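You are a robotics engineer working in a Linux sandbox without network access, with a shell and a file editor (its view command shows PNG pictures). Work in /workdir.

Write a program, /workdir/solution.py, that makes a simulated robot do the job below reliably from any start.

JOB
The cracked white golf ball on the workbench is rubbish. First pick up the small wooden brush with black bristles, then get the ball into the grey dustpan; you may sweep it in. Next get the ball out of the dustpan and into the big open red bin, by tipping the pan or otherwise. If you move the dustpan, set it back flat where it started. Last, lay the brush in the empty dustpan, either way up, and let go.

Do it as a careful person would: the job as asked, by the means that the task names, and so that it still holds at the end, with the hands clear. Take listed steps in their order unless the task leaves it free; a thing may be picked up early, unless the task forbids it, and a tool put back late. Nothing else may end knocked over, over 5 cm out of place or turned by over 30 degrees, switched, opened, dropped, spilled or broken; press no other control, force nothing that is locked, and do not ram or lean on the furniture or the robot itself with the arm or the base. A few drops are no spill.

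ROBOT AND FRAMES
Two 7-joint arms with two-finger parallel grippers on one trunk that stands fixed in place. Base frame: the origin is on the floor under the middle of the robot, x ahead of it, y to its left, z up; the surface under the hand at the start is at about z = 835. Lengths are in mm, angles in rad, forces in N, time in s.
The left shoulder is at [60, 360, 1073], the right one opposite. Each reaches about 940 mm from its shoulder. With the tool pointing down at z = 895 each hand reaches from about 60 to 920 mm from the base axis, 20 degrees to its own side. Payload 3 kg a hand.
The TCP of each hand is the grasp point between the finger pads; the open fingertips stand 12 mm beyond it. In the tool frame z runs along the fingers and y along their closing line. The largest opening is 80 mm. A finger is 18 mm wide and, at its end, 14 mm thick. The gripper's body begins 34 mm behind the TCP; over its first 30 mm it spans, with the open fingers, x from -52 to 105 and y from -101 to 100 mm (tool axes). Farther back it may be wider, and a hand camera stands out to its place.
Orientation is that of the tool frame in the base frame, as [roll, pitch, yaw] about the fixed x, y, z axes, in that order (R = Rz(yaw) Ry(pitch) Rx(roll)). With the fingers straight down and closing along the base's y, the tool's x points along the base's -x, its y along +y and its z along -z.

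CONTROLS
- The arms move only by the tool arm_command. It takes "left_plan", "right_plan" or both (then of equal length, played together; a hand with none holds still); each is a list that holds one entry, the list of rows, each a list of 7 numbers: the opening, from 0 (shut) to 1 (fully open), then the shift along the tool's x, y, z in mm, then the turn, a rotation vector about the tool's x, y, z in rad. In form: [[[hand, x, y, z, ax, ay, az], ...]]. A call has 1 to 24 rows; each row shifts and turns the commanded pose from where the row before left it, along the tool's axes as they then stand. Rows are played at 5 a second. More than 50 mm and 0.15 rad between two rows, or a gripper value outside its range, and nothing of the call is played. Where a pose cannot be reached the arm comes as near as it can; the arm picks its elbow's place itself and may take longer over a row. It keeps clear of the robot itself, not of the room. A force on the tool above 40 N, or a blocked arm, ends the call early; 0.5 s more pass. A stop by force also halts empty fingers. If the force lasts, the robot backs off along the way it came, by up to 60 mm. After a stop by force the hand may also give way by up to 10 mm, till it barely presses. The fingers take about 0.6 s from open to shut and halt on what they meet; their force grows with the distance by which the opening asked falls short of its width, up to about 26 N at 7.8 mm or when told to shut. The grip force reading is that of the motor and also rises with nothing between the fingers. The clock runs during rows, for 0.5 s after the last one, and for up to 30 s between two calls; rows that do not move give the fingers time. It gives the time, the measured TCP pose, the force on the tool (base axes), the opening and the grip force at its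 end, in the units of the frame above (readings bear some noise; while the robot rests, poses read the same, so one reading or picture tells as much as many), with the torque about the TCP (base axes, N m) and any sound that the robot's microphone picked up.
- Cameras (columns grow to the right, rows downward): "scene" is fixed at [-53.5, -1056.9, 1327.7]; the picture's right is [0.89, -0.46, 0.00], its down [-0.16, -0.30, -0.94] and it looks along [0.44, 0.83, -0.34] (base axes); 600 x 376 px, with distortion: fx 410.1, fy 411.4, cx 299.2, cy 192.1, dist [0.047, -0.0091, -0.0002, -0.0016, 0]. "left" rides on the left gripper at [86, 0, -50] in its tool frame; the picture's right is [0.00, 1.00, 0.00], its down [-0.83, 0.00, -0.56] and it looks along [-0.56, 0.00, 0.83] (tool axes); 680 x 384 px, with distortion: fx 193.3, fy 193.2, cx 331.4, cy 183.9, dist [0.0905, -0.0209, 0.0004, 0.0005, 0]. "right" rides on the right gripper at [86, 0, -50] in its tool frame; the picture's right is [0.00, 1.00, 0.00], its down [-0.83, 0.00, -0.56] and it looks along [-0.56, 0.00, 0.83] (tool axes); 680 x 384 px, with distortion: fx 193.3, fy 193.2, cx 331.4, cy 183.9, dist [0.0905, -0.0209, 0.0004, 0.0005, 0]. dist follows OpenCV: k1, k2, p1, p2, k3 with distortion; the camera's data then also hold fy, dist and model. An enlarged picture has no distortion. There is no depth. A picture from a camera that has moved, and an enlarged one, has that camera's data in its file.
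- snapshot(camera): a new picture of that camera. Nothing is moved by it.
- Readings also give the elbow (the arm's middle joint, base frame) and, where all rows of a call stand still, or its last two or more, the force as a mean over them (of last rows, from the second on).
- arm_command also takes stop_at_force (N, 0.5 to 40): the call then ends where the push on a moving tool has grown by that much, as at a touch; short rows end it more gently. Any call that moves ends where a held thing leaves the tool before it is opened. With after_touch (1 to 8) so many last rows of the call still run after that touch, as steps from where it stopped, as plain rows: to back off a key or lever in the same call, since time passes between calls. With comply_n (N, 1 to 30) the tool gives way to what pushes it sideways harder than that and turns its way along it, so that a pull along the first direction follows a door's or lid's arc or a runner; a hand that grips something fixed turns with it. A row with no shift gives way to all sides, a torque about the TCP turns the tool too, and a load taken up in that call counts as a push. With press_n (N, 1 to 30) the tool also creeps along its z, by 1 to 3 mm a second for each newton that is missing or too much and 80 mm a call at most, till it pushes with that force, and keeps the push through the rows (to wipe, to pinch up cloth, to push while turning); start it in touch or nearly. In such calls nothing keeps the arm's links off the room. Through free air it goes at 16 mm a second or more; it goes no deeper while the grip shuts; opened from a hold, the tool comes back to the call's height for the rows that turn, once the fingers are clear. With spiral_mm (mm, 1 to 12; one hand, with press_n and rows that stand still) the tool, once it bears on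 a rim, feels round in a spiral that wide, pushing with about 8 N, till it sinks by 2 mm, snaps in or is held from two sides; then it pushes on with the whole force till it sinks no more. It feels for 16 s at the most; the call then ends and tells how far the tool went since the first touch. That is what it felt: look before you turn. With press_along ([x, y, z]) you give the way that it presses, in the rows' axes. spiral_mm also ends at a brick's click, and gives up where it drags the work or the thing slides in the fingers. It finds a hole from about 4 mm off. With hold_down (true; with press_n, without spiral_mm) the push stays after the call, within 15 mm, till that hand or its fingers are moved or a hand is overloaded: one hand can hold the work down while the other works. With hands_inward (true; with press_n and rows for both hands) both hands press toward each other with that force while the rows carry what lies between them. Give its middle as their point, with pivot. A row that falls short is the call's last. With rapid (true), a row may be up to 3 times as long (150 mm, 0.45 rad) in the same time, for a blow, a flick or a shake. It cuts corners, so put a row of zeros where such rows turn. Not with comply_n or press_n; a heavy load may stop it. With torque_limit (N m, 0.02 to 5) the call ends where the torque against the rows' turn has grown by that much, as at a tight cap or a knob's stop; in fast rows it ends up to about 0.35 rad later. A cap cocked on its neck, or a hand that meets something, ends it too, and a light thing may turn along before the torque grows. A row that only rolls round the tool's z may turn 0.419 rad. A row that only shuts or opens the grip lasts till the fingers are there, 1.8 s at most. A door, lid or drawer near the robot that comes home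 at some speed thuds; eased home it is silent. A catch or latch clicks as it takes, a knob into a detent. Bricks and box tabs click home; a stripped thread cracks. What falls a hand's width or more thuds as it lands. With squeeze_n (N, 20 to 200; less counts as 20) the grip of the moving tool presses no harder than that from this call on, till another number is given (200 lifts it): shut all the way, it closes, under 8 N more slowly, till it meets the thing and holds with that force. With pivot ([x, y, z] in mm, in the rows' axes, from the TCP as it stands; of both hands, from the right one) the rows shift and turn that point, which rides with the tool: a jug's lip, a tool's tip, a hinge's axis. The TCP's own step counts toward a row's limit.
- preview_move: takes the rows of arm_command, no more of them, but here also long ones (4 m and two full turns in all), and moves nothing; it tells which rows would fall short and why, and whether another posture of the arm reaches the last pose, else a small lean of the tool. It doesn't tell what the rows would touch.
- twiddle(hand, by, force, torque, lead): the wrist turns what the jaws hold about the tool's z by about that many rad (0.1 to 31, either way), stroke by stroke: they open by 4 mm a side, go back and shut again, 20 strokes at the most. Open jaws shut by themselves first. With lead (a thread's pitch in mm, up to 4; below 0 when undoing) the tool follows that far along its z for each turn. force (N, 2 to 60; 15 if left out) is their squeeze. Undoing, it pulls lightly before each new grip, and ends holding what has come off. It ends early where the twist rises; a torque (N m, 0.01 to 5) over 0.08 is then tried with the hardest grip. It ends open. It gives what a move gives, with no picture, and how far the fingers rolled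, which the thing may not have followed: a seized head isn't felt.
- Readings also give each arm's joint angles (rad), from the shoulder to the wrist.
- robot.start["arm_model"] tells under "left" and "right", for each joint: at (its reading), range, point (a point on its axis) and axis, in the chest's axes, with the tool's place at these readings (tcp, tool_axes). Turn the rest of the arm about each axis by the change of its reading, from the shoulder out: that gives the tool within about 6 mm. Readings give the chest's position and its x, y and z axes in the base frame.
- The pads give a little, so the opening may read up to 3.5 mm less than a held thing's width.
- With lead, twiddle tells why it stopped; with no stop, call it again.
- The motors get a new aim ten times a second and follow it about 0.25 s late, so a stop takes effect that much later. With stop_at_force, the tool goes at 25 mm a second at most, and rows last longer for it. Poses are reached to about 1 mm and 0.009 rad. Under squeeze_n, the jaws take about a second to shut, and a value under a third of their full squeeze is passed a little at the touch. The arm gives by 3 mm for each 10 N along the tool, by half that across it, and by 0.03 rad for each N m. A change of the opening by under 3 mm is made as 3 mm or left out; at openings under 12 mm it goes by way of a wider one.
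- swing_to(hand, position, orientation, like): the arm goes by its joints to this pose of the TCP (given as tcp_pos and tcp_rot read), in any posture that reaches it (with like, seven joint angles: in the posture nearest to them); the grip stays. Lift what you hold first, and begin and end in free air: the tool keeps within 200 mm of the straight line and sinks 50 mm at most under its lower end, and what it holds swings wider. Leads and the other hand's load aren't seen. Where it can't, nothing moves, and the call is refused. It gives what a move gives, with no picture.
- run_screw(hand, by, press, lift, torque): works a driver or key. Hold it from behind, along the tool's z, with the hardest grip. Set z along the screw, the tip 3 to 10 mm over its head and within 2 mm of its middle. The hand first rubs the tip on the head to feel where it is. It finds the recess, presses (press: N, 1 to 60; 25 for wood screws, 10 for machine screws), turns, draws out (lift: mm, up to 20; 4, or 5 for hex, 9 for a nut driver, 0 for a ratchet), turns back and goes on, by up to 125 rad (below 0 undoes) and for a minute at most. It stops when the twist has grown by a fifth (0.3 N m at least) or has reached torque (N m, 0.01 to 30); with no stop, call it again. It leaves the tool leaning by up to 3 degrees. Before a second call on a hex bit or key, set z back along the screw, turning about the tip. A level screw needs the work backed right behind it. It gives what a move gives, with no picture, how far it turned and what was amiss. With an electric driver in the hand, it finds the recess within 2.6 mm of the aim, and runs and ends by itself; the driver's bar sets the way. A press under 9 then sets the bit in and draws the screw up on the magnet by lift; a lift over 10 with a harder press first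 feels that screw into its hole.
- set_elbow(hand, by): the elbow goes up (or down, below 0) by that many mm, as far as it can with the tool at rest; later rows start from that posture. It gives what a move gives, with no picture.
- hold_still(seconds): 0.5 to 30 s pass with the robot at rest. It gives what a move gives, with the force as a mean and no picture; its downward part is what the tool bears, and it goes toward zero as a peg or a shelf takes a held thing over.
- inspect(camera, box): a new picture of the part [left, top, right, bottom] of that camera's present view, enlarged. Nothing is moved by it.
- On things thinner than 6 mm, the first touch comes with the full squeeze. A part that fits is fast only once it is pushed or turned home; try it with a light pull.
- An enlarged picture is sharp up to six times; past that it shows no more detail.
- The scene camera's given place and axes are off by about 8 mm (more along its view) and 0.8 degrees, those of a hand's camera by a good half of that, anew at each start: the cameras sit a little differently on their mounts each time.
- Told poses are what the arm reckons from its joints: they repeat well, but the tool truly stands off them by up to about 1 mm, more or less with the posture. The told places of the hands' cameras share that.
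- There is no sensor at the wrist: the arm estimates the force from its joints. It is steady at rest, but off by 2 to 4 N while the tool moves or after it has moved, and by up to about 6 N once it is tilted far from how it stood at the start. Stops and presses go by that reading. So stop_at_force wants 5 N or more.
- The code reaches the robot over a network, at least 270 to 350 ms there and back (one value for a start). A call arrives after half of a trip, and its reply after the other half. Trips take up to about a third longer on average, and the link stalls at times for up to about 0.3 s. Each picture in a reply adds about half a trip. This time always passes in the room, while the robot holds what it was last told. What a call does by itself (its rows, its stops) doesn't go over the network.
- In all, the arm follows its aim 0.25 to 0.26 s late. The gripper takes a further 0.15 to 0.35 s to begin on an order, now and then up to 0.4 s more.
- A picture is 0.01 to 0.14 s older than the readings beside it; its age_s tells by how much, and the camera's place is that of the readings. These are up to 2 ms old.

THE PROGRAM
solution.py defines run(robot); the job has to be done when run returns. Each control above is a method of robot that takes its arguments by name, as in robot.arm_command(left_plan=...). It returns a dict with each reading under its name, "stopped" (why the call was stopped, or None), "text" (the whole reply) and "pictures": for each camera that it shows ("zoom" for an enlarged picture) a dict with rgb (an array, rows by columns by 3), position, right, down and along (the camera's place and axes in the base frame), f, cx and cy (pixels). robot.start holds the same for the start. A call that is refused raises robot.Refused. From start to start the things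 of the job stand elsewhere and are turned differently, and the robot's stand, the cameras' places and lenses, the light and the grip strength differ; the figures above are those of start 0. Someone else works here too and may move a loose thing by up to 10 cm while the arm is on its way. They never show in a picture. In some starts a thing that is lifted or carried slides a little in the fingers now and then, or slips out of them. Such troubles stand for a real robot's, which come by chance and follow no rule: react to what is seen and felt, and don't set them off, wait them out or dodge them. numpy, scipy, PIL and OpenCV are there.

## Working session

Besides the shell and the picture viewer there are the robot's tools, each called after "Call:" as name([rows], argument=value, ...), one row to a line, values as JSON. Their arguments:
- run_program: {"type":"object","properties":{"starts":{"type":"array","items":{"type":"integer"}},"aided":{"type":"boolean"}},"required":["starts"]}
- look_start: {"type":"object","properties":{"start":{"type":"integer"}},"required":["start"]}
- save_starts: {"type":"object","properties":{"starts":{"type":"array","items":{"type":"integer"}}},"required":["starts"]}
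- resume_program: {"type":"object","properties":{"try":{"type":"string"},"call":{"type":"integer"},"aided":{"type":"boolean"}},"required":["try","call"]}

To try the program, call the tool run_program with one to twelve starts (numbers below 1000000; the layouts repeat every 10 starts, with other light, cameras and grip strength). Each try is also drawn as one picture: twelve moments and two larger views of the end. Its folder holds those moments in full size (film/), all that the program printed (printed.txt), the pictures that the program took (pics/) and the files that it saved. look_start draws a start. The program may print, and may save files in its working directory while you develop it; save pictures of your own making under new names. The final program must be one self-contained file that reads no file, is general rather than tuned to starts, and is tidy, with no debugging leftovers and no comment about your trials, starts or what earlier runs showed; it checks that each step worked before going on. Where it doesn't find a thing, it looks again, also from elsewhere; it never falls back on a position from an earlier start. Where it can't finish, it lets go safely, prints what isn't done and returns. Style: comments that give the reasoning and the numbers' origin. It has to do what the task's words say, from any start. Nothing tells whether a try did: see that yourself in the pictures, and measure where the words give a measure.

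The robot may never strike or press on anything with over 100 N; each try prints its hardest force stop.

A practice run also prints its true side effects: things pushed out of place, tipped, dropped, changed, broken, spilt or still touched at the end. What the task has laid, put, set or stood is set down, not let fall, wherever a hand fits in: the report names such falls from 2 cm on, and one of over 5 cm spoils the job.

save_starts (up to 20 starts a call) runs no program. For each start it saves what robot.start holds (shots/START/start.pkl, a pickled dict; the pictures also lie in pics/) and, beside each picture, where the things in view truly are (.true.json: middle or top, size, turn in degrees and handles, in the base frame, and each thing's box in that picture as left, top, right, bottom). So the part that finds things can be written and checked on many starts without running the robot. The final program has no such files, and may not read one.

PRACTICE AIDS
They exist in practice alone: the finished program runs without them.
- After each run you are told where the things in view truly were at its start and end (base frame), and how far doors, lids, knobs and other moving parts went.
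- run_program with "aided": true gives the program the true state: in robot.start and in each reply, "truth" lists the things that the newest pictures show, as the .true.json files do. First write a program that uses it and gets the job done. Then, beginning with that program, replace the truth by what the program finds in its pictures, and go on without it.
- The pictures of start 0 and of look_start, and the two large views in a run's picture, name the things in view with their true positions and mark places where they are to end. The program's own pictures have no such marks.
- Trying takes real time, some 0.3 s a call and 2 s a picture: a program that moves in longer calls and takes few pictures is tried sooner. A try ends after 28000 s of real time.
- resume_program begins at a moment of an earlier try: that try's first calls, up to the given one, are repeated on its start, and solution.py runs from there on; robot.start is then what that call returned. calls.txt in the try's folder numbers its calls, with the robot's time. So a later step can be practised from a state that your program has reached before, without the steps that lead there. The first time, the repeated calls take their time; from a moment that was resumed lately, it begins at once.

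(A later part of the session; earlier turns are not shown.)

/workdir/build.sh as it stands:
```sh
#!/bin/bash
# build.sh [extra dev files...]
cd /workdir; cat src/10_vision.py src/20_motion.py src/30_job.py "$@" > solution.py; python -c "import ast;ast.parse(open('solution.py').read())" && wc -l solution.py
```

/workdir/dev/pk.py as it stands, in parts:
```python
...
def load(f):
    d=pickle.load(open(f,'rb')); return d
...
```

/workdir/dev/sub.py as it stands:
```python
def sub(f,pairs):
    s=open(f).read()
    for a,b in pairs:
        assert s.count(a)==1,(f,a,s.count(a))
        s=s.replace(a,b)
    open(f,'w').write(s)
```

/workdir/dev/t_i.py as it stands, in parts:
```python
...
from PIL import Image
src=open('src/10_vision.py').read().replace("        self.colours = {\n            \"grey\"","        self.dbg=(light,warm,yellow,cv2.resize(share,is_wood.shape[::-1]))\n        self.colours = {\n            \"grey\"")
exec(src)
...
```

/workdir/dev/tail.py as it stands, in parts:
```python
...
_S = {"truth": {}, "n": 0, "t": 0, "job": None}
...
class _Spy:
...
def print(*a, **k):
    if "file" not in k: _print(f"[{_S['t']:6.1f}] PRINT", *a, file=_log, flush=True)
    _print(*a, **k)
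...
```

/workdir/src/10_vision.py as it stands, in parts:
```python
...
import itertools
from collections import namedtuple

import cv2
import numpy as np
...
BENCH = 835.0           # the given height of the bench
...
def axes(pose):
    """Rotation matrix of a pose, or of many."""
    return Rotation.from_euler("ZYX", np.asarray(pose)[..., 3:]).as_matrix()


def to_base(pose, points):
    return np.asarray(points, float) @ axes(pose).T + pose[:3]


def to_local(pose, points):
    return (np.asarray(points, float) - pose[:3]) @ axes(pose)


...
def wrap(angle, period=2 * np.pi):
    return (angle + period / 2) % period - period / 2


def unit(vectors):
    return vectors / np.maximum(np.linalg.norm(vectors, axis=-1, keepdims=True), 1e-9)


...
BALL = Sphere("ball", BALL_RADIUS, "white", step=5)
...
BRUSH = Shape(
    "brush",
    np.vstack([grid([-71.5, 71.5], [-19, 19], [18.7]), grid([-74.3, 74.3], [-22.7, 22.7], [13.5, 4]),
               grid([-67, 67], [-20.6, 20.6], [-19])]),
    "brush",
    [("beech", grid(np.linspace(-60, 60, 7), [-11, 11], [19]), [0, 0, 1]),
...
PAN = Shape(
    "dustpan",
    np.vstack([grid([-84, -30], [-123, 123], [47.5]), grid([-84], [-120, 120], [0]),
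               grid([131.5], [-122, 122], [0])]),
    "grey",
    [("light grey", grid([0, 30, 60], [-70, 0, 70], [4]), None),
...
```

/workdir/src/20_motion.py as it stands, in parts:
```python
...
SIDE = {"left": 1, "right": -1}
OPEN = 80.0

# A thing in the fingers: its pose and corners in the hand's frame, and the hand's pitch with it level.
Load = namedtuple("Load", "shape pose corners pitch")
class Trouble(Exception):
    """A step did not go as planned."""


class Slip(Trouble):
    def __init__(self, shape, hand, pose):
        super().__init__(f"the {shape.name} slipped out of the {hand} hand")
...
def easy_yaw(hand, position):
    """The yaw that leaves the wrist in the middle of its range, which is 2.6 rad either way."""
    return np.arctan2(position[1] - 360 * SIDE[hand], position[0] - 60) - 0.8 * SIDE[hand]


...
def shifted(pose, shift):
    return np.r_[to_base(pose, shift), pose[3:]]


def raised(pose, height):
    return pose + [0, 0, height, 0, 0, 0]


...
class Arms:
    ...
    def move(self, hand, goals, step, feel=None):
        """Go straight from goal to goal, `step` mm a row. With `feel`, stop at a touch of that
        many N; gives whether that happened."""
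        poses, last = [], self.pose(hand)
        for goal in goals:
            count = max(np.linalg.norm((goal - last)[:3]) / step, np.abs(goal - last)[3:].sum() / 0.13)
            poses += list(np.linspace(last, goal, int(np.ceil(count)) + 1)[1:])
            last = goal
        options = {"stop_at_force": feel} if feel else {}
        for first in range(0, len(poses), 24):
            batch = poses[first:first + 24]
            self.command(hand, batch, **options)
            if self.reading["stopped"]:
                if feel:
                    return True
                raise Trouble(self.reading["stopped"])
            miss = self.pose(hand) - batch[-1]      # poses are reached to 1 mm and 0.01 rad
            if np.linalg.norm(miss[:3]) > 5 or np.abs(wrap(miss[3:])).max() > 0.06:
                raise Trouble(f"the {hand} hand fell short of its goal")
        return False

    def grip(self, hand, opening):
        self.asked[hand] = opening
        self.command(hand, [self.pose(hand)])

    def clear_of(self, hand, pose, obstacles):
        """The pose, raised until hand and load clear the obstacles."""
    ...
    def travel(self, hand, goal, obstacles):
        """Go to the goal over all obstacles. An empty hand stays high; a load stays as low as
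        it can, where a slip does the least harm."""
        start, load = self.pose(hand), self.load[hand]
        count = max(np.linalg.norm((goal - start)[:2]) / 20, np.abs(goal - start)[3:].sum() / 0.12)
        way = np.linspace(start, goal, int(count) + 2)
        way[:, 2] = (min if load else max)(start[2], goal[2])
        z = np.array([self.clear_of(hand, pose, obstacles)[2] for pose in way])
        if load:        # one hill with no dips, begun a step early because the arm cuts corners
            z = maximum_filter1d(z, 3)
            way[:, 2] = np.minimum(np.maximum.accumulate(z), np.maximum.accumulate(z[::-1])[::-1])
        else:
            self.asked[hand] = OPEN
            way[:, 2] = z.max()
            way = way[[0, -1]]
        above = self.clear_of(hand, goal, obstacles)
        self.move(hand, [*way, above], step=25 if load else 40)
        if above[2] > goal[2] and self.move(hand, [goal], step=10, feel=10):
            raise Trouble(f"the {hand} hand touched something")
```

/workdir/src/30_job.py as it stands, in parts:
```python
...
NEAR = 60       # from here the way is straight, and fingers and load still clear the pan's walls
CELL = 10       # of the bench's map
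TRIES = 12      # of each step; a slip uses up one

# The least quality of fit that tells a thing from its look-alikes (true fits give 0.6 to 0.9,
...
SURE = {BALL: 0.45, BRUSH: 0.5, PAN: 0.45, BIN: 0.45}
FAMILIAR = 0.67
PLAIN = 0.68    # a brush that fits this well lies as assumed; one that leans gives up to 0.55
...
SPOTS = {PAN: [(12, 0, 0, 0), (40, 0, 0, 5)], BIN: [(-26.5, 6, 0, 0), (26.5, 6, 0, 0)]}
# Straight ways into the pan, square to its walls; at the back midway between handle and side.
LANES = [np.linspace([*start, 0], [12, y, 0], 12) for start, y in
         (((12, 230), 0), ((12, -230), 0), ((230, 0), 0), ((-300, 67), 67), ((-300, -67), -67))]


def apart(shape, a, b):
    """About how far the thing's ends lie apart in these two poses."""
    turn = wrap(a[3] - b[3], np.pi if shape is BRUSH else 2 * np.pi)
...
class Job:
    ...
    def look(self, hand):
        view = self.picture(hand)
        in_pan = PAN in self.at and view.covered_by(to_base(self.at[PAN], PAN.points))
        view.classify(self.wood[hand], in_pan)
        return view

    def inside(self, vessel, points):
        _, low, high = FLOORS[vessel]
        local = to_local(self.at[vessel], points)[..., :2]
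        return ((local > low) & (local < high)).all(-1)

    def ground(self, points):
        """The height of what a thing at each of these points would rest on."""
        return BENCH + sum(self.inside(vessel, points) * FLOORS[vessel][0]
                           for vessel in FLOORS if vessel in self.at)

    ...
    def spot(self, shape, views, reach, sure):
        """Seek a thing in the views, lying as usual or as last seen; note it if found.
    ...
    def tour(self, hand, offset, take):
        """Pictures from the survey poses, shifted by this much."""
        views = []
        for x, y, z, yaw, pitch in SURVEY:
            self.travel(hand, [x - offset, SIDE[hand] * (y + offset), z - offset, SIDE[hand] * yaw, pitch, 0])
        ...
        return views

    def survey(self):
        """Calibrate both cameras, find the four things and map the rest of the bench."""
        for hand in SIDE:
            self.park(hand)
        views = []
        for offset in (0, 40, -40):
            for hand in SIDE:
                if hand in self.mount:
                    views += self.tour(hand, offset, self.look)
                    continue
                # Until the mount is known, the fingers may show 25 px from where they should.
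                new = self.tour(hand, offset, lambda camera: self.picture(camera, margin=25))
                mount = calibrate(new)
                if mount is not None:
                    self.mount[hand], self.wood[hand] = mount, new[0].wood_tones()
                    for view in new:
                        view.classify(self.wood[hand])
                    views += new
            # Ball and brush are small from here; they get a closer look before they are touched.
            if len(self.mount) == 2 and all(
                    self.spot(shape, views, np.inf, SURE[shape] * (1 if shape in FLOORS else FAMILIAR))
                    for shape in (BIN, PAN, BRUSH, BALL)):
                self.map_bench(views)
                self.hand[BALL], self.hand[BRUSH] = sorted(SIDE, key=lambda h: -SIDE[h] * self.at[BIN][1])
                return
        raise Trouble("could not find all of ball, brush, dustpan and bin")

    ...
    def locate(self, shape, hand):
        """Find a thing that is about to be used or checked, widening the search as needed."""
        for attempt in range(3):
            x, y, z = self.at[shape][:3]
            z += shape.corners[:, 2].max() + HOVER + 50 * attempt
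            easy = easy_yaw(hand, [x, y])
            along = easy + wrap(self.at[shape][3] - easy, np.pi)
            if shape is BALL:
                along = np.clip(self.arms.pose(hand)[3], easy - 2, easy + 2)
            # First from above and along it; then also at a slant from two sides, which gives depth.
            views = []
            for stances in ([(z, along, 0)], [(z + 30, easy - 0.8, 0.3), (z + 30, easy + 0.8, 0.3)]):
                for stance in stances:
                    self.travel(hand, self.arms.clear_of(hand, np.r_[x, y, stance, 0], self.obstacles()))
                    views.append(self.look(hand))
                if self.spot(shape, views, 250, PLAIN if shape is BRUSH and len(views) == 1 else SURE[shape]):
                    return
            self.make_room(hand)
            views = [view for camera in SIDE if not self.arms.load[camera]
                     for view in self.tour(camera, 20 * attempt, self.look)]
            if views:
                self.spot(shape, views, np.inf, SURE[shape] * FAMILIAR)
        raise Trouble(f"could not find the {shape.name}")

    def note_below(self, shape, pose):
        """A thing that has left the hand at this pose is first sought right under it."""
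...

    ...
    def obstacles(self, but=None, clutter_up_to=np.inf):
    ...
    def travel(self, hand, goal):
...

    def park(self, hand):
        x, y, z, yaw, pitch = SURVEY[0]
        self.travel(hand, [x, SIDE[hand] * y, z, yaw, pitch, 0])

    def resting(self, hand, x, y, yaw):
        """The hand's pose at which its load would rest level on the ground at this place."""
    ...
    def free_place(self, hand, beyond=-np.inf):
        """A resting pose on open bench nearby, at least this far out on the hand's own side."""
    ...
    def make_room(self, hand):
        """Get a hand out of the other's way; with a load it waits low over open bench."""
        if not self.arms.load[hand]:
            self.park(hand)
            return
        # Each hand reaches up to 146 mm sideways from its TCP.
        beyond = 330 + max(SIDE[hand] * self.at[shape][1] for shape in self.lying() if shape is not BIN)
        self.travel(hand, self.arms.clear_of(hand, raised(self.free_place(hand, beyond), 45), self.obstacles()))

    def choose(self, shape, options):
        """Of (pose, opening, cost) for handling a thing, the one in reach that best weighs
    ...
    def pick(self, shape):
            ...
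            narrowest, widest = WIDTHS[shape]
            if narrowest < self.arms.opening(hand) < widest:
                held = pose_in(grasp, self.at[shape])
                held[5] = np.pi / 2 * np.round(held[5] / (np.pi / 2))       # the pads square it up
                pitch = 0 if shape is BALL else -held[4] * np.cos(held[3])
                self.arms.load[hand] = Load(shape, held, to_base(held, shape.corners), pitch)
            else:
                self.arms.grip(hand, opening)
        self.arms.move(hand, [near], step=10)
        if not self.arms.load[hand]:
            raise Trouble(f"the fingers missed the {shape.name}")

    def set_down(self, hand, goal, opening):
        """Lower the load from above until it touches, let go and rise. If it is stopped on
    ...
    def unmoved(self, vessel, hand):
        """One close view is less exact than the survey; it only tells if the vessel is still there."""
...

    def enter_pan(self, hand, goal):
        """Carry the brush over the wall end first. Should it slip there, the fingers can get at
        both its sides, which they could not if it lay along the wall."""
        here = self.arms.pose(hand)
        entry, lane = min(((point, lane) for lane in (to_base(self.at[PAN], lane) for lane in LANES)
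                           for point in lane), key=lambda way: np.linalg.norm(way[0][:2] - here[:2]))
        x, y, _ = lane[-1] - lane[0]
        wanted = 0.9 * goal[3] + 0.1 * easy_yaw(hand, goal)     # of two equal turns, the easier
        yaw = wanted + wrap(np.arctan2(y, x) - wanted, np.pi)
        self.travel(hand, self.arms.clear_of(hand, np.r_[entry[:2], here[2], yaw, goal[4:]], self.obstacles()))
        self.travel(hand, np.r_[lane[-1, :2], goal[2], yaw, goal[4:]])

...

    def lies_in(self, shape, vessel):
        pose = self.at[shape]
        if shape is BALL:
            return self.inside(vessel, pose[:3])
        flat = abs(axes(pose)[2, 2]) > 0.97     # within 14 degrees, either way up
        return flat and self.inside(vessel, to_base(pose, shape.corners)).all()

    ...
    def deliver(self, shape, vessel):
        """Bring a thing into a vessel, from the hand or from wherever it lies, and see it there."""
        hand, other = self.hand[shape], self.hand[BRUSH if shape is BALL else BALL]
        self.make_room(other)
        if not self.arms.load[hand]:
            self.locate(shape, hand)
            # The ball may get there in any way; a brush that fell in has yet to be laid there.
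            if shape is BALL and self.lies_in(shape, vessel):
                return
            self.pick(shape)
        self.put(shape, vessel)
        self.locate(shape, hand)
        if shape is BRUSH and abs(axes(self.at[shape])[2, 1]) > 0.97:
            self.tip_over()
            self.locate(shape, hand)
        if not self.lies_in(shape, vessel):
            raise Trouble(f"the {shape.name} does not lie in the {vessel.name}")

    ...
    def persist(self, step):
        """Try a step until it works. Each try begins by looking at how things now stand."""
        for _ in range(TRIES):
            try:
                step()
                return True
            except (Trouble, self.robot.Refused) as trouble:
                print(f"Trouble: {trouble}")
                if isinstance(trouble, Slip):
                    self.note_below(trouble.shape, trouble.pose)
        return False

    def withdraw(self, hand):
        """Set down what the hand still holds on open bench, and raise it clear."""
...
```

```bash
cd /workdir && python - <<'E'
import sys; sys.path.insert(0,'dev')
from sub import sub
sub('src/10_vision.py',[
('from collections import namedtuple\n','from collections import namedtuple\nfrom contextlib import suppress\n')])
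sub('src/20_motion.py',[
('''OPEN = 80.0
''','''OPEN = 80.0
CRUISE = BENCH + 260    # a level for the empty hand, above the bin (156) and the clutter within reach
'''),
('''    """A step did not go as planned."""


class Slip(Trouble):
    def''','''    """A step did not go as planned. `cost` is how much of the step's patience that uses up."""
    cost = 3


class Short(Trouble):
    """An arm did not get to its goal."""


class Lost(Trouble):
    """A full search found nothing, and a further one will hardly do better."""
    cost = 8


class Slip(Trouble):
    """A thing left the fingers. That comes by chance, so it is worth many tries."""
    cost = 1

    def'''),
('raise Trouble(f"the {hand} hand fell short','raise Short(f"the {hand} hand fell short'),
('''        way[:, 2] = (min if load else max)(start[2], goal[2])
''','''        way[:, 2] = min(start[2], goal[2]) if load else min(max(start[2], goal[2]), CRUISE)
'''),
('''            way[:, 2] = z.max()
            way = way[[0, -1]]
''','''            way = way[[0, -1]]
            way[:, 2] = np.maximum([start[2], goal[2]], z.max())
'''),
('step=25 if load else 40','step=15 if load else 40'),
])
sub('src/30_job.py',[
('''CELL = 10       # of the bench's map
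TRIES = 12      # of each step; a slip uses up one
''','''LOW = 30        # a load is carried this far over the ground, which allows for its sagging
LIFTED = 55     # the brush waits at this height, plainly picked up
CELL = 10       # of the bench's map
PATIENCE = 16   # with each step, in the troubles' costs
'''),
('''# Straight ways into the pan, square to its walls; at the back midway between handle and side.
LANES = [np.linspace([*start, 0], [12, y, 0], 12) for start, y in
         (((12, 230), 0), ((12, -230), 0), ((230, 0), 0), ((-300, 67), 67), ((-300, -67), -67))]
''','''# Straight ways into the pan, square to its walls; at the back midway between handle and side.
# Each is a start, an end, and how far a brush that falls on the wall may get: the side walls
# slope, and throw it towards the lip.
LANES = [[(230, 0, 0), (12, 0, 0), (230, 0, 0)],
         *([(12, 230 * side, 0), (12, 0, 0), (130, 121 * side, 0)] for side in (-1, 1)),
         *([(-200, 67 * side, 0), (12, 67 * side, 0), (-160, 67 * side, 0)] for side in (-1, 1))]
'''),
('raise Trouble("could not find all','raise Lost("could not find all'),
('''                    self.travel(hand, self.arms.clear_of(hand, np.r_[x, y, stance, 0], self.obstacles()))
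                    views.append(self.look(hand))
                if self.spot(shape, views, 250, PLAIN if shape is BRUSH and len(views) == 1 else SURE[shape]):
                    return
            self.make_room(hand)
            views = [view for camera in SIDE if not self.arms.load[camera]
                     for view in self.tour(camera, 20 * attempt, self.look)]
            if views:
                self.spot(shape, views, np.inf, SURE[shape] * FAMILIAR)
        raise Trouble(f"could not find the {shape.name}")
''','''                    with suppress(Short):       # any place near there will do for a look
                        self.travel_over(hand, np.r_[x, y, stance, 0])
                    views.append(self.look(hand))
                if self.spot(shape, views, 250, PLAIN if shape is BRUSH and len(views) == 1 else SURE[shape]):
                    return
        raise Lost(f"could not find the {shape.name}")

    def search_bench(self, shape, offset):
        """Seek a thing all over the bench, with each camera whose hand is empty."""
        for hand in SIDE:
            self.make_room(hand)
        views = [view for hand in SIDE if not self.arms.load[hand]
                 for view in self.tour(hand, offset, self.look)]
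        if views:
            self.spot(shape, views, np.inf, SURE[shape] * FAMILIAR)
'''),
('''        for attempt in range(3):
            x, y, z = self.at[shape][:3]
''','''        for attempt in range(3):
            if attempt:
                self.search_bench(shape, 30 * (attempt - 1))
            x, y, z = self.at[shape][:3]
'''),
('''    def park(self, hand):''','''    def travel_over(self, hand, goal):
        """Go to the goal, or as low over it as is clear."""
        self.travel(hand, self.arms.clear_of(hand, goal, self.obstacles()))

    def park(self, hand):'''),
('''        self.travel(hand, self.arms.clear_of(hand, raised(self.free_place(hand, beyond), 45), self.obstacles()))
''','''        self.travel_over(hand, raised(self.free_place(hand, beyond), LIFTED))
'''),
('''        self.arms.move(hand, [near], step=10)
        if not self.arms.load[hand]:
            raise Trouble(f"the fingers missed the {shape.name}")
''','''        if not self.arms.load[hand]:
            self.arms.move(hand, [near], step=10)
            raise Trouble(f"the fingers missed the {shape.name}")
        self.arms.move(hand, [shifted(grasp, [0, 0, LOW])], step=10)
'''),
])
s=open('src/30_job.py').read()
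a=s.index('    def enter_pan('); b=s.index('    def lies_in(')
s=s[:a]+'''    def way_into_pan(self, hand, goal):
        """Two poses that carry the brush over a wall end first. Should it slip there, the fingers
        can get at both its sides, which they could not if it lay along the wall."""
        here, edge = self.arms.pose(hand), np.percentile(self.free_cells[:, 0], 2)

        def cost(lane):     # the way there, and the risk of a fall over the bench's front edge
            return np.linalg.norm(lane[0, :2] - here[:2]) + 10 * max(edge + 80 - lane[:, 0].min(), 0)

        start, end, _ = min((to_base(self.at[PAN], lane) for lane in LANES), key=cost)
        x, y, _ = end - start
        wanted = 0.9 * goal[3] + 0.1 * easy_yaw(hand, goal)     # of two equal turns, the easier
        yaw = wanted + wrap(np.arctan2(y, x) - wanted, np.pi)
        return [np.r_[point[:2], goal[2] + LOW, yaw, goal[4:]] for point in (start, end)]

    def put(self, shape, vessel):
        """Set the held thing down on the vessel's floor, after a last look at the vessel.
        That look is always the ball hand's, since the brush fills its own camera's view."""
        hand, watcher = self.hand[shape], self.hand[BALL]
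        for just_located in (False, True, True):
            pose = self.at[vessel]
            # The brush fits across the pan; for the ball the hand may stand any way.
            turns = np.arange(8) * np.pi / 4 if shape is BALL else [-np.pi / 2, np.pi / 2]
            options = [(self.resting(hand, *to_base(pose, spot)[:2], pose[3] + turn), OPEN, cost)
                       for *spot, cost in SPOTS[vessel] for turn in turns]
            goal, opening = self.choose(shape, options)
            way = [raised(goal, vessel.corners[:, 2].max() + 25 if shape is BALL else LOW)]
            if shape is BRUSH and not self.inside(PAN, self.arms.pose(hand)[:3]):
                way = self.way_into_pan(hand, goal) + way
            self.travel_over(hand, way[0])
            if just_located or self.unmoved(vessel, watcher):
                for pose in way[1:]:
                    self.travel_over(hand, pose)
                if self.set_down(hand, goal, opening):
                    return
            self.make_room(self.hand[BRUSH])
            self.locate(vessel, watcher)
            if shape is BRUSH:
                self.park(watcher)
        raise Trouble(f"could not set the {shape.name} down in the {vessel.name}")

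    def tip_over(self):
        """Roll a brush that lies on a side onto its back: the shut fingertips push on the bristles,
        along the arc that these take round the back's lower edge, so that nothing has to slide."""
        hand, pose = self.hand[BRUSH], self.at[BRUSH]
        ahead = unit(axes(pose)[:, 2] * [1, 1, 0])
        # The bristles end 37 mm behind that edge and are met 28 mm up, at two thirds of their
        # height. Past about 0.6 rad the brush falls by itself.
        turns = np.arctan2(-37, 28) + np.linspace(0, 0.9, 6)
        arc = [(-47, 28), *(np.hypot(37, 28) * np.c_[np.sin(turns), np.cos(turns)])]
        edge = np.r_[pose[:2], self.ground(pose[:3])] + 19 * ahead
        # The TCP is 14 mm behind the pushing edge of the fingertip, and 12 mm above it.
        way = [edge + (forward - 14) * ahead + [0, 0, up + 12] for forward, up in arc]
        start, _ = self.choose(BRUSH, [(np.r_[way[0], pose[3] + turn, 0, 0], 0, 0) for turn in (0, np.pi)])
        self.travel(hand, raised(start, NEAR))
        self.arms.grip(hand, 0)
        self.arms.move(hand, [np.r_[point, start[3:]] for point in way], step=4, feel=10)
        self.arms.move(hand, [raised(self.arms.pose(hand), NEAR)], step=10)

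'''+s[b:]
open('src/30_job.py','w').write(s)
sub('src/30_job.py',[
('''        if not self.lies_in(shape, vessel):
            raise''','''        if not self.unmoved(vessel, hand):
            self.locate(vessel, hand)
        if not self.lies_in(shape, vessel):
            raise'''),
('''        for _ in range(TRIES):
            try:''','''        patience = PATIENCE
        while patience > 0:
            try:'''),
('''                print(f"Trouble: {trouble}")
''','''                print(f"Trouble: {trouble}")
                patience -= getattr(trouble, "cost", Trouble.cost)
'''),
])
E
grep -n "higher" src/30_job.py
```

```text
296:        # For room the hand may lean, grip higher, open less, or grip the brush off its middle.
298:        options = [(shifted(np.r_[middle + offset * long_axis, yaw, slope + lean, 0], [0, 0, higher]), opening,
299:                    lean_cost * abs(lean) + 0.5 * higher + 0.1 * (OPEN - opening) + 0.15 * abs(offset))
301:                   for higher in (0, 4, 8) for opening in (OPEN, 64, 54) for offset in offsets]
```

```bash
cd /workdir && python - <<'E'
import sys; sys.path.insert(0,'dev')
from sub import sub
sub('src/30_job.py',[
('''            if shape is BRUSH and not self.inside(PAN, self.arms.pose(hand)[:3]):
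                way = self.way_into_pan(hand, goal) + way
            self.travel_over(hand, way[0])
            if just_located or self.unmoved(vessel, watcher):
''','''            arrived = self.inside(vessel, self.arms.pose(hand)[:3])
            if shape is BRUSH and not arrived:
                way = self.way_into_pan(hand, goal) + way
            self.travel_over(hand, way[0])
            if arrived or just_located or self.unmoved(vessel, watcher):
''')])
E
cat > dev/side.py <<'E'

# ---- dev: the brush is dropped from a rolled hand so that it lies on a side
def run(robot):
    job = _S["job"] = Job(_Spy(robot))
    job.persist(job.survey)
    for k in range(2):
        if not job.persist(job.take_brush): print("FAILED take"); break
        if k == 0:
            try:
                p = raised(job.arms.pose("right"), 0); p[2] = BENCH + 92
                q = p + [0, 0, 0, 0, 0, 0.95]
                job.arms.move("right", [p, q], step=10)
                job.arms.load["right"] = None; job.arms.grip("right", OPEN)
                job.arms.move("right", [raised(q, 40), raised(p, 40)], step=10)
                job.note_below(BRUSH, p)
            except Slip as s:
                job.note_below(s.shape, s.pose); job.arms.move("right", [raised(p, 40)], step=10)
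        ok = job.persist(lambda: job.deliver(BRUSH, PAN))
        T = _S["truth"]["brush"]
        print("round", k, "ok" if ok else "FAILED", to_local(_S["truth"]["dustpan"], T[:3]), "tilt", T[4], "pan", _S["truth"]["dustpan"][:2])
        if not ok: break
    for hand in SIDE: job.persist(lambda: job.withdraw(hand))
PATIENCE = 8
E
./build.sh dev/tail.py dev/side.py
```

```text
1207 solution.py
```

Call:
run_program(starts=[30,35,39], aided=true)

```text
start 30: the program ran to its end; ended at 197 s after 94 calls; force stops 0; side effects: none; picture: runs/013_start30/film.png
truly, at the start (base frame, mm): shoe brush middle [365.0, -611.0, 854.0], turned -61.0 degrees; cracked golf ball middle [558.0, 28.0, 856.0], turned -101.0 degrees; dustpan top [500.0, -180.0, 840.0], turned 0.0 degrees; red bin middle [405.0, 377.0, 913.0], turned 2.0 degrees; dustpan middle [462.0, -180.0, 867.0], turned 0.0 degrees
truly, at the end (base frame, mm): shoe brush middle [511.0, -181.0, 858.0], turned 90.0 degrees; cracked golf ball middle [558.0, 28.0, 856.0], turned -101.0 degrees; dustpan top [500.0, -180.0, 840.0], turned 0.0 degrees; red bin middle [405.0, 377.0, 913.0], turned 2.0 degrees; dustpan middle [462.0, -180.0, 867.0], turned 0.0 degrees; used golf ball middle [643.0, 354.0, 860.0], turned -90.0 degrees
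truly, parts that move: tester lever turns from 0 (shut) to 88 (open) degrees: -0 at the start, -0 to -0 on the way, -0 at the end; ball washer lid turns from 0 (shut) to 105 (open) degrees: -0 at the start, -0 to -0 on the way, -0 at the end; ball washer crank turns from 0 (shut) to 360 (open) degrees: -0 at the start, -0 to -0 on the way, -0 at the end; bench scale tare button slides from 0 (shut) to 2 (open) mm: -0 at the start, -0 to -0 on the way, -0 at the end; top right drawer slides from 0 (shut) to 400 (open) mm: 0 at the start, 0 to 0 on the way, 0 at the end; dryer dial turns from 0 (shut) to 180 (open) degrees: 0 at the start, 0 to 0 on the way, 0 at the end; second right drawer slides from 0 (shut) to 400 (open) mm: 0 at the start, 0 to 0 on the way, 0 at the end
round 0 ok [12.  0. 23.] tilt 0.0 pan [ 500. -180.]
round 1 ok [11. -1. 23.] tilt 0.0 pan [ 500. -180.]

start 35: the program ran to its end; ended at 207 s after 93 calls; force stops 0; side effects: none; picture: runs/013_start35/film.png
truly, at the start (base frame, mm): shoe brush middle [490.0, -387.0, 854.0], turned 150.0 degrees; cracked golf ball middle [426.0, 76.0, 856.0], turned -106.0 degrees; dustpan top [488.0, -135.0, 840.0], turned -176.0 degrees; red bin middle [510.0, 401.0, 913.0], turned 0.0 degrees; dustpan middle [526.0, -132.0, 867.0], turned -176.0 degrees; sponge middle [675.0, 120.0, 851.0]; used golf ball middle [693.0, 354.0, 860.0], turned -90.0 degrees
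truly, at the end (base frame, mm): shoe brush middle [476.0, -135.0, 858.0], turned -86.0 degrees; cracked golf ball middle [426.0, 76.0, 856.0], turned -106.0 degrees; dustpan top [488.0, -135.0, 840.0], turned -176.0 degrees; red bin middle [510.0, 401.0, 913.0], turned 0.0 degrees; dustpan middle [526.0, -132.0, 867.0], turned -176.0 degrees
truly, parts that move: ball washer lid turns from 0 (shut) to 105 (open) degrees: -0 at the start, -0 to -0 on the way, -0 at the end; ball washer crank turns from 0 (shut) to 360 (open) degrees: -0 at the start, -0 to -0 on the way, -0 at the end; bench scale tare button slides from 0 (shut) to 2 (open) mm: -0 at the start, -0 to -0 on the way, -0 at the end; tester lever turns from 0 (shut) to 88 (open) degrees: -0 at the start, -0 to -0 on the way, -0 at the end; top right drawer slides from 0 (shut) to 400 (open) mm: 0 at the start, 0 to 0 on the way, 0 at the end
round 0 ok [13.2  0.4 23. ] tilt 0.0 pan [ 488.1 -134.7]
round 1 ok [12.1 -0.5 23. ] tilt 0.0 pan [ 488.1 -134.7]

start 39: the program ran to its end; ended at 197 s after 91 calls; force stops 0; side effects: none; picture: runs/013_start39/film.png
truly, at the start (base frame, mm): shoe brush middle [443.0, -586.0, 854.0], turned 22.0 degrees; cracked golf ball middle [384.0, 106.0, 856.0], turned 72.0 degrees; dustpan top [497.0, -120.0, 840.0], turned 81.0 degrees; red bin middle [496.0, 426.0, 913.0], turned -11.0 degrees
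truly, at the end (base frame, mm): shoe brush middle [497.0, -107.0, 858.0], turned -9.0 degrees; cracked golf ball middle [384.0, 106.0, 856.0], turned 72.0 degrees; dustpan top [497.0, -120.0, 840.0], turned 81.0 degrees; red bin middle [496.0, 426.0, 913.0], turned -11.0 degrees; dustpan middle [491.0, -157.0, 867.0], turned 81.0 degrees
truly, parts that move: tester lever turns from 0 (shut) to 88 (open) degrees: -0 at the start, -0 to -0 on the way, -0 at the end; ball washer lid turns from 0 (shut) to 105 (open) degrees: -0 at the start, -0 to -0 on the way, -0 at the end; bench scale tare button slides from 0 (shut) to 2 (open) mm: -0 at the start, -0 to -0 on the way, -0 at the end; top right drawer slides from 0 (shut) to 400 (open) mm: 0 at the start, 0 to 0 on the way, 0 at the end; dryer dial turns from 0 (shut) to 180 (open) degrees: 0 at the start, 0 to 0 on the way, 0 at the end; second right drawer slides from 0 (shut) to 400 (open) mm: 0 at the start, 0 to 0 on the way, 0 at the end
round 0 ok [12.6 -0.1 23. ] tilt 0.0 pan [ 496.9 -119.5]
round 1 ok [12.3  1.9 23. ] tilt 0.0 pan [ 496.9 -119.5]
```

```bash
cd /workdir && cat > dev/side.py <<'E'

# ---- dev: the brush is pushed onto a side first
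def _topple(job, sign):
    hand = "right"; job.locate(BRUSH, hand); pose = job.at[BRUSH]
    ahead = sign * axes(pose)[:, 1]
    turns = np.arctan2(-43, 28) + np.linspace(0, 1.15, 6)
    arc = [(-53, 28), *(np.hypot(43, 28) * np.c_[np.sin(turns), np.cos(turns)])]
    edge = np.r_[pose[:2], job.ground(pose[:3])] + 20 * ahead
    way = [edge + (f - 14) * ahead + [0, 0, u + 12] for f, u in arc]
    start, _ = job.choose(BRUSH, [(np.r_[way[0], pose[3] + turn, 0, 0], 0, 0) for turn in (0, np.pi)])
    job.travel(hand, raised(start, NEAR)); job.arms.grip(hand, 0)
    job.arms.move(hand, [np.r_[p, start[3:]] for p in way], step=4, feel=10)
    job.arms.move(hand, [raised(job.arms.pose(hand), NEAR)], step=10)
def run(robot):
    job = _S["job"] = Job(_Spy(robot))
    job.persist(job.survey)
    job.persist(job.take_brush); job.persist(lambda: job.withdraw("right"))
    _topple(job, 1)
    for k in range(2):
        if not job.persist(job.take_brush): print("FAILED take"); break
        print("taken with tilt", _S["truth"]["brush"][4])
        ok = job.persist(lambda: job.deliver(BRUSH, PAN))
        T = _S["truth"]["brush"]
        print("round", k, "ok" if ok else "FAILED", to_local(_S["truth"]["dustpan"], T[:3]), "tilt", T[4], "pan", _S["truth"]["dustpan"][:2])
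        if not ok: break
    for hand in SIDE: job.persist(lambda: job.withdraw(hand))
PATIENCE = 6
E
./build.sh dev/tail.py dev/side.py
```

```text
1211 solution.py
```

Call:
run_program(starts=[30,35,39], aided=true)

```text
start 30: the program ran to its end; ended at 214 s after 91 calls; force stops 0; side effects: none; picture: runs/014_start30/film.png
truly, at the start (base frame, mm): shoe brush middle [365.0, -611.0, 854.0], turned -61.0 degrees; cracked golf ball middle [558.0, 28.0, 856.0], turned -101.0 degrees; dustpan top [500.0, -180.0, 840.0], turned 0.0 degrees; red bin middle [405.0, 377.0, 913.0], turned 2.0 degrees; dustpan middle [462.0, -180.0, 867.0], turned 0.0 degrees
truly, at the end (base frame, mm): shoe brush middle [448.0, -160.0, 857.0], turned 88.0 degrees; cracked golf ball middle [558.0, 28.0, 856.0], turned -101.0 degrees; dustpan top [500.0, -180.0, 840.0], turned 0.0 degrees; red bin middle [405.0, 377.0, 913.0], turned 2.0 degrees; dustpan middle [462.0, -180.0, 867.0], turned 0.0 degrees; used golf ball middle [643.0, 354.0, 860.0], turned -90.0 degrees
truly, parts that move: tester lever turns from 0 (shut) to 88 (open) degrees: -0 at the start, -0 to -0 on the way, -0 at the end; ball washer lid turns from 0 (shut) to 105 (open) degrees: -0 at the start, -0 to -0 on the way, -0 at the end; ball washer crank turns from 0 (shut) to 360 (open) degrees: -0 at the start, -0 to -0 on the way, -0 at the end; bench scale tare button slides from 0 (shut) to 2 (open) mm: -0 at the start, -0 to -0 on the way, -0 at the end; top right drawer slides from 0 (shut) to 400 (open) mm: 0 at the start, 0 to 0 on the way, 0 at the end; dryer dial turns from 0 (shut) to 180 (open) degrees: 0 at the start, 0 to 0 on the way, 0 at the end;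 second right drawer slides from 0 (shut) to 400 (open) mm: 0 at the start, 0 to 0 on the way, 0 at the end
taken with tilt 0.0
round 0 ok [12. -1. 23.] tilt 0.0 pan [ 500. -180.]
Trouble: the right hand has no room to handle the brush
Trouble: the right hand has no room to handle the brush
FAILED take

start 35: the program ran to its end; ended at 292 s after 129 calls; force stops 0; side effects: none; picture: runs/014_start35/film.png
truly, at the start (base frame, mm): shoe brush middle [490.0, -387.0, 854.0], turned 150.0 degrees; cracked golf ball middle [426.0, 76.0, 856.0], turned -106.0 degrees; dustpan top [488.0, -135.0, 840.0], turned -176.0 degrees; red bin middle [510.0, 401.0, 913.0], turned 0.0 degrees; dustpan middle [526.0, -132.0, 867.0], turned -176.0 degrees; sponge middle [675.0, 120.0, 851.0]; used golf ball middle [693.0, 354.0, 860.0], turned -90.0 degrees
truly, at the end (base frame, mm): shoe brush middle [475.0, -136.0, 858.0], turned -86.0 degrees; cracked golf ball middle [426.0, 76.0, 856.0], turned -106.0 degrees; dustpan top [488.0, -135.0, 840.0], turned -176.0 degrees; red bin middle [510.0, 401.0, 913.0], turned 0.0 degrees; dustpan middle [526.0, -132.0, 867.0], turned -176.0 degrees
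truly, parts that move: ball washer lid turns from 0 (shut) to 105 (open) degrees: -0 at the start, -0 to -0 on the way, -0 at the end; ball washer crank turns from 0 (shut) to 360 (open) degrees: -0 at the start, -0 to -0 on the way, -0 at the end; bench scale tare button slides from 0 (shut) to 2 (open) mm: -0 at the start, -0 to -0 on the way, -0 at the end; top left drawer slides from 0 (shut) to 400 (open) mm: 0 at the start, 0 to 0 on the way, 0 at the end; tester lever turns from 0 (shut) to 88 (open) degrees: -0 at the start, -0 to -0 on the way, -0 at the end; top right drawer slides from 0 (shut) to 400 (open) mm: 0 at the start, 0 to 0 on the way, 0 at the end
taken with tilt 0.0
round 0 ok [13.2  0.4 23. ] tilt 0.0 pan [ 488.1 -134.7]
taken with tilt 0.0
round 1 ok [13.2  0.4 23. ] tilt 0.0 pan [ 488.1 -134.7]

start 39: the program ran to its end; ended at 228 s after 105 calls; force stops 0; side effects: none; picture: runs/014_start39/film.png
truly, at the start (base frame, mm): shoe brush middle [443.0, -586.0, 854.0], turned 22.0 degrees; cracked golf ball middle [384.0, 106.0, 856.0], turned 72.0 degrees; dustpan top [497.0, -120.0, 840.0], turned 81.0 degrees; red bin middle [496.0, 426.0, 913.0], turned -11.0 degrees
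truly, at the end (base frame, mm): shoe brush middle [499.0, -108.0, 858.0], turned -9.0 degrees; cracked golf ball middle [384.0, 106.0, 856.0], turned 72.0 degrees; dustpan top [497.0, -120.0, 840.0], turned 81.0 degrees; red bin middle [496.0, 426.0, 913.0], turned -11.0 degrees; dustpan middle [491.0, -157.0, 867.0], turned 81.0 degrees
truly, parts that move: tester lever turns from 0 (shut) to 88 (open) degrees: -0 at the start, -0 to -0 on the way, -0 at the end; ball washer lid turns from 0 (shut) to 105 (open) degrees: -0 at the start, -0 to -0 on the way, -0 at the end; bench scale tare button slides from 0 (shut) to 2 (open) mm: -0 at the start, -0 to -0 on the way, -0 at the end; top right drawer slides from 0 (shut) to 400 (open) mm: 0 at the start, 0 to 0 on the way, 0 at the end; dryer dial turns from 0 (shut) to 180 (open) degrees: 0 at the start, 0 to 0 on the way, 0 at the end; second right drawer slides from 0 (shut) to 400 (open) mm: 0 at the start, 0 to 0 on the way, 0 at the end
taken with tilt 0.0
round 0 ok [12.5  0.9 23. ] tilt 0.0 pan [ 496.9 -119.5]
taken with tilt 0.0
round 1 ok [11.6 -0.2 23. ] tilt 0.0 pan [ 496.9 -119.5]
```

```bash
cd /workdir && grep -n -E "FIND brush|CHOOSE|PRINT|op 0" runs/014_start30/dev.log | cut -c1-170 | sed -n 8,60p
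```

```text
39:[ 102.2] CHOOSE brush [ 461.5 -586.6  875.   -61.1    0.     0. ] 0 room 56.3
47:[ 120.2] FIND brush v14-14 [ 411.7 -614.4  854.   119.     0.     0. ] q=0.83 err [ 0.7 -0.4  0. ] 0.0 tilt 0.0 0.5s
48:[ 120.2] CHOOSE brush [ 411.7 -614.4  864.   -61.     0.     0. ] 80.0 room 91.0
50:[ 124.0] FIND brush v15-15 [ 411.7 -614.5  854.   118.9    0.     0. ] q=0.82 err [ 0.7 -0.5  0. ] -0.1 tilt 0.0 0.3s
51:[ 124.0] CHOOSE brush [ 411.7 -614.5  864.   -61.1    0.     0. ] 80.0 room 91.0
53:[ 127.2] FIND brush v16-16 [ 412.  -614.6  854.   118.9    0.     0. ] q=0.84 err [ 1.  -0.6  0. ] -0.1 tilt 0.0 0.3s
58:[ 138.1] PRINT taken with tilt 0.0
60:[ 139.1] CHOOSE brush [ 512.3 -180.6  867.5   89.9    0.     0. ] 80.0 room 8.3
71:[ 163.0] FIND brush v18-18 [ 513.1 -180.1  857.5   89.8    0.     0. ] q=0.94 err [ 1.1  0.9 -0.5] -0.2 tilt 0.0 0.8s
73:[ 163.0] PRINT round 0 ok [12. -1. 23.] tilt 0.0 pan [ 500. -180.]
76:[ 167.1] FIND brush v20-20 [ 513.1 -179.9  857.5   89.8    0.     0. ] q=0.94 err [ 1.1  1.1 -0.5] -0.2 tilt 0.0 0.8s
77:[ 167.1] CHOOSE brush [ 513.1 -179.9  871.5   89.8    0.     0. ] 80.0 room 12.3
79:[ 170.8] FIND brush v21-21 [ 449.  -159.3  857.5   88.3    0.     0. ] q=0.52 err [1.  0.7 0.5] 0.3 tilt 0.0 0.5s
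80:[ 170.8] PRINT Trouble: the right hand has no room to handle the brush
83:[ 175.0] FIND brush v22-22 [ 450.2 -159.8  857.5   88.3    0.     0. ] q=0.62 err [2.2 0.2 0.5] 0.3 tilt 0.0 0.8s
86:[ 183.7] FIND brush v22-24 [ 450.2 -159.5  857.5   88.6    0.     0. ] q=0.59 err [2.2 0.5 0.5] 0.6 tilt 0.0 2.3s
87:[ 183.7] FIND brush v22-24 [ 609.1 -229.6  856.    90.3    0.    84.8] q=0.28 err [161.1 -69.6  -1. ] 2.3 tilt 0.0 4.4s
88:[ 183.7] FIND brush v22-24 [ 450.  -160.   859.9   88.5   -0.6   -0.6] q=0.58 err [2.  0.  2.9] 0.5 tilt 0.0 3.1s
89:[ 183.7] FIND brush v22-24 [ 448.5 -140.3  874.6   89.7   -2.2  -17.2] q=0.51 err [ 0.5 19.7 17.6] 1.7 tilt 0.0 5.4s
90:[ 183.7] FIND brush v22-24 [ 449.8 -159.6  881.7   89.1   -3.6   73.7] q=0.46 err [ 1.8  0.4 24.7] 1.1 tilt 0.0 8.4s
91:[ 183.7] PRINT Trouble: the right hand has no room to handle the brush
92:[ 183.7] PRINT FAILED take
```

View /workdir/runs/014_start30/film.png

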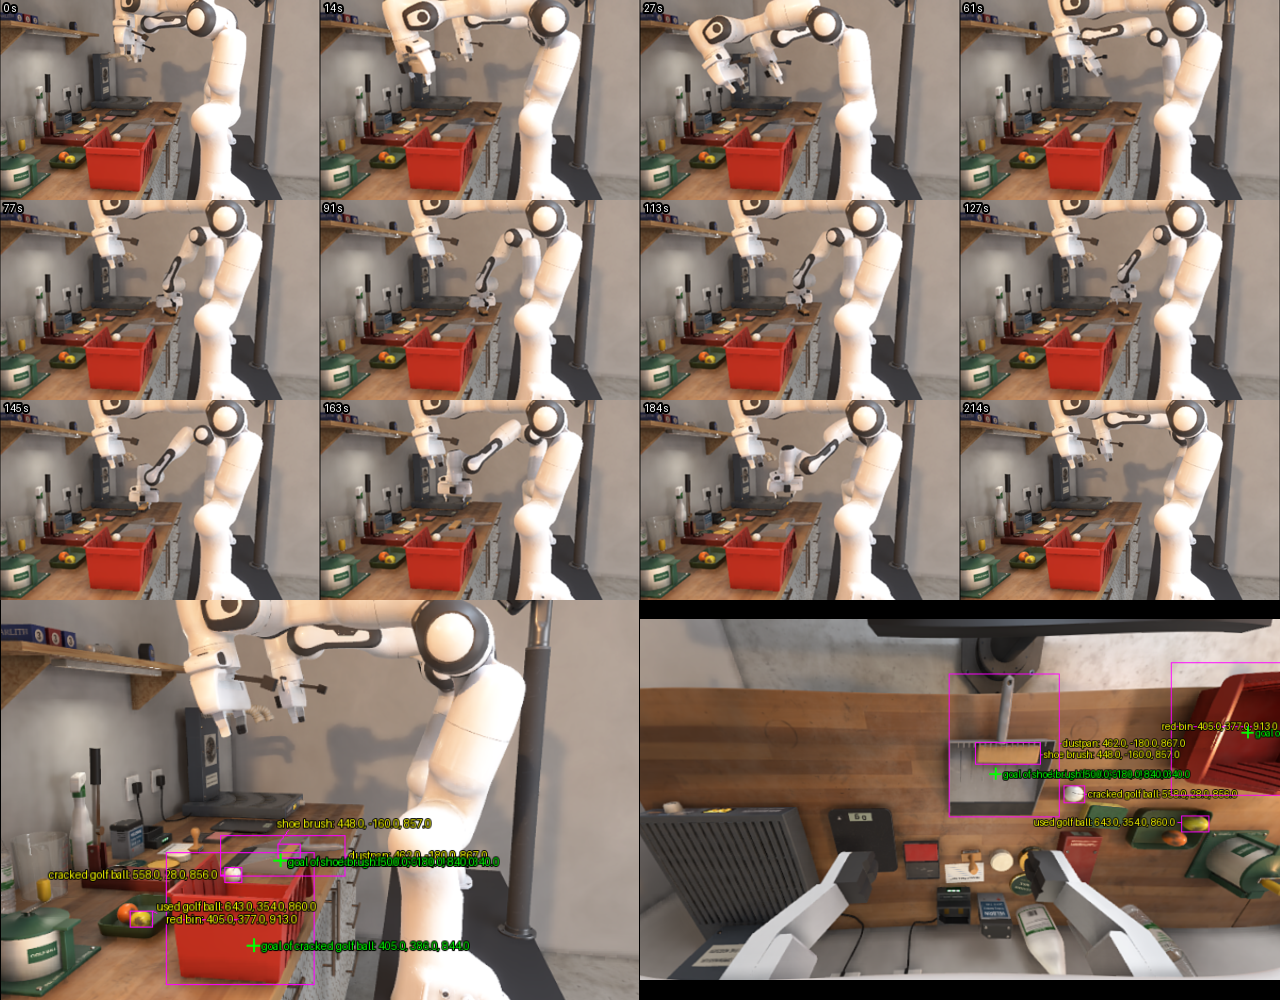

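```bash
cd /workdir && for s in 30 35 39; do echo == $s; n=$(grep -n "CHOOSE brush.* 0 room" runs/014_start$s/dev.log | head -1 | cut -d: -f1); sed -n "$((n-1)),$((n+8))p" runs/014_start$s/dev.log | cut -c1-150; done; echo; n=$(grep -n "CHOOSE brush.* 0 room" runs/012_start39/dev.log | head -1 | cut -d: -f1); sed -n "$((n-2)),$((n+12))p" runs/012_start39/dev.log | cut -c1-150; grep -n "arm_command" runs/012_start39/calls.txt | sed -n 1,3p | cut -c1-200
```

```text
== 30
[ 102.2] FIND brush v13-13 [ 420.3 -609.3  854.   118.9    0.     0. ] q=0.81 err [ 0.3 -0.3  0. ] -0.1 tilt 0.0 0.5s
[ 102.2] CHOOSE brush [ 461.5 -586.6  875.   -61.1    0.     0. ] 0 room 56.3
[ 105.3]   cmd right 5  [ 461.3 -585.9  934.9] op 79.9 79.9 F [0.4 0.  0. ] 
[ 107.2]   cmd right 1  [ 461.2 -586.1  935. ] op 79.9 0.0 F [ 0.5 -0.2 -0.3] 
[ 112.8]   cmd right 24 10 [ 441.4 -597.6  887.3] op 79.9 0.0 F [ 0.  -0.5 -0.7] 
[ 115.7]   cmd right 10 10 [ 407.2 -615.8  897.8] op 79.9 0.0 F [ 0.1 -0.1 -0.1] 
[ 117.7]   cmd right 6  [ 406.8 -615.4  958.2] op 79.9 0.0 F [-0.2  0.1 -1.6] 
[ 118.7]   cmd left 1  [ 450.3  300.1 1249.7] op 79.9 0.0 F [-0.2 -0.5 -1.5] 
[ 120.2]   cmd right 3  [ 420.6 -609.2 1017.8] op 79.9 79.9 F [-0.1 -0.4 -0.3] 
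[ 120.2] FIND brush v14-14 [ 411.7 -614.4  854.   119.     0.     0. ] q=0.83 err [ 0.7 -0.4  0. ] 0.0 tilt 0.0 0.5s
== 35
[ 157.4] FIND brush v24-24 [ 491.7 -469.1  854.   148.1    0.     0. ] q=0.81 err [0.7 1.9 0. ] 0.1 tilt 0.0 0.6s
[ 157.4] CHOOSE brush [ 516.5 -429.2  875.   -31.9    0.     0. ] 0 room 49.0
[ 160.7]   cmd right 5  [ 516.4 -428.5  935.7] op 80.0 80.0 F [-0.7 -1.5  0.1] 
[ 162.7]   cmd right 1  [ 516.3 -428.6  935.3] op 80.0 0.0 F [-0.1 -0.6 -0.1] 
[ 168.4]   cmd right 24 10 [ 504.4 -449.   888.9] op 80.0 0.0 F [-0.3 -0.1  0.5] 
[ 171.2]   cmd right 10 10 [ 483.4 -481.   896.7] op 80.0 0.0 F [0.6 1.  0.4] 
[ 173.3]   cmd right 6  [ 483.2 -481.2  957.1] op 80.0 0.0 F [-0.3 -0.6  0.3] 
[ 174.3]   cmd left 1  [ 449.8  300.2 1249.7] op 80.0 0.0 F [-0.3 -0.5 -0.9] 
[ 175.8]   cmd right 3  [ 491.1 -469.  1018.1] op 80.0 80.0 F [0.2 0.8 0.9] 
[ 175.8] FIND brush v25-25 [ 488.1 -475.2  854.   148.4    0.     0. ] q=0.81 err [1.1 1.8 0. ] 0.4 tilt 0.0 0.6s
== 39
[ 102.6] FIND brush v13-13 [ 469.7 -689.2  854.    22.1    0.     0. ] q=0.79 err [-0.3  0.8  0. ] 0.1 tilt 0.0 0.5s
[ 102.6] CHOOSE brush [ 487.4 -732.7  875.    22.1    0.     0. ] 0 room 88.2
[ 105.8]   cmd right 5  [ 487.5 -733.   935.5] op 80.0 80.0 F [-1.2  1.9  0.6] 
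[ 107.7]   cmd right 1  [ 487.5 -732.9  935.1] op 80.0 0.0 F [-0.9  0.6  0. ] 
[ 113.3]   cmd right 24 10 [ 479.2 -710.7  888.1] op 80.0 0.0 F [ 0.3 -0.3 -0.9] 
[ 116.1]   cmd right 10 10 [ 463.7 -676.4  897.1] op 80.0 0.0 F [-1.4 -0.8 -0.7] 
[ 118.2]   cmd right 6  [ 464.1 -676.3  957.2] op 80.0 0.0 F [ 1.1 -0.1 -0.5] 
[ 119.2]   cmd left 1  [ 450.1  299.6 1249.8] op 80.0 0.0 F [0.5 0.3 0.9] 
[ 120.6]   cmd right 3  [ 468.3 -689.8 1018.4] op 80.0 79.4 F [-0.3  1.  -1.2] 
[ 120.6] FIND brush v14-14 [ 465.3 -677.8  854.    22.2    0.     0. ] q=0.78 err [-0.7  1.2  0. ] 0.2 tilt 0.0 0.5s

[ 316.5] FIND brush v38-40 [505.3 -99.1 853.1 171.2   2.3 -99.6] q=0.58 err [ 1.3  2.9 -8.9] -0.8 tilt 85.0 4.9s
[ 316.5] FIND brush v38-40 [ 505.2  -99.3  852.6  171.2    3.1 -100.3] q=0.57 err [ 1.2  2.7 -9.4] -0.8 tilt 85.0 7.0s
[ 316.5] CHOOSE brush [510.7 -62.5 885.5 171.2   0.    0. ] 0 room 30.5
[ 340.9]   cmd right 12  [510.6 -62.1 946.9] op 80.0 79.7 F [-0.7  1.4 -0.1] 
[ 342.7]   cmd right 1  [510.8 -62.2 946.2] op 80.0 0.0 F [ 1.   0.8 -0.8] 
[ 348.3]   cmd right 24 10 [506.8 -85.8 901.4] op 80.0 0.0 F [0.  0.1 0.4] 
[ 350.6]   cmd right 7 10 [ 503.3 -111.   904.6] op 80.0 0.0 F [2.3 1.  0.1] 
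[ 352.6]   cmd right 6  [ 503.2 -110.7  965.1] op 80.0 0.0 F [ 0.2 -0.1 -0.5] 
[ 358.2]   cmd right 24  [ 505.7  -99.5 1016.1] op 80.0 80.0 F [-0.1 -0.4  1.1] 
[ 359.6]   cmd right 3  [ 504.5  -99.3 1017. ] op 80.0 80.0 F [0.  1.3 0.3] 
[ 359.6] FIND brush v41-41 [ 505.3 -102.5  853.1  171.2    2.3  -99.6] q=0.37 err [ 1.3  1.5 -8.9] -0.8 tilt 85.0 0.6s
[ 363.4]   cmd right 9  [ 506.5  -99.5 1047.4] op 80.0 80.0 F [-0.5 -0.7  0.2] 
[ 367.5]   cmd right 14  [ 504.7  -98.7 1046.3] op 80.0 80.0 F [-0.8  0.5  1.6] 
[ 367.5] FIND brush v41-43 [ 504.9 -101.4  853.1  171.5    2.3  -99.6] q=0.55 err [ 0.9  2.6 -8.9] -0.5 tilt 85.0 1.7s
[ 367.5] FIND brush v41-43 [ 503.8 -105.8  859.5  170.6    0.   -84.8] q=0.29 err [-0.2 -1.8 -2.5] -1.4 tilt 85.0 3.7s
1:1 2.1 s arm_command
2:2 3.8 s arm_command
3:3 5.0 s arm_command
```

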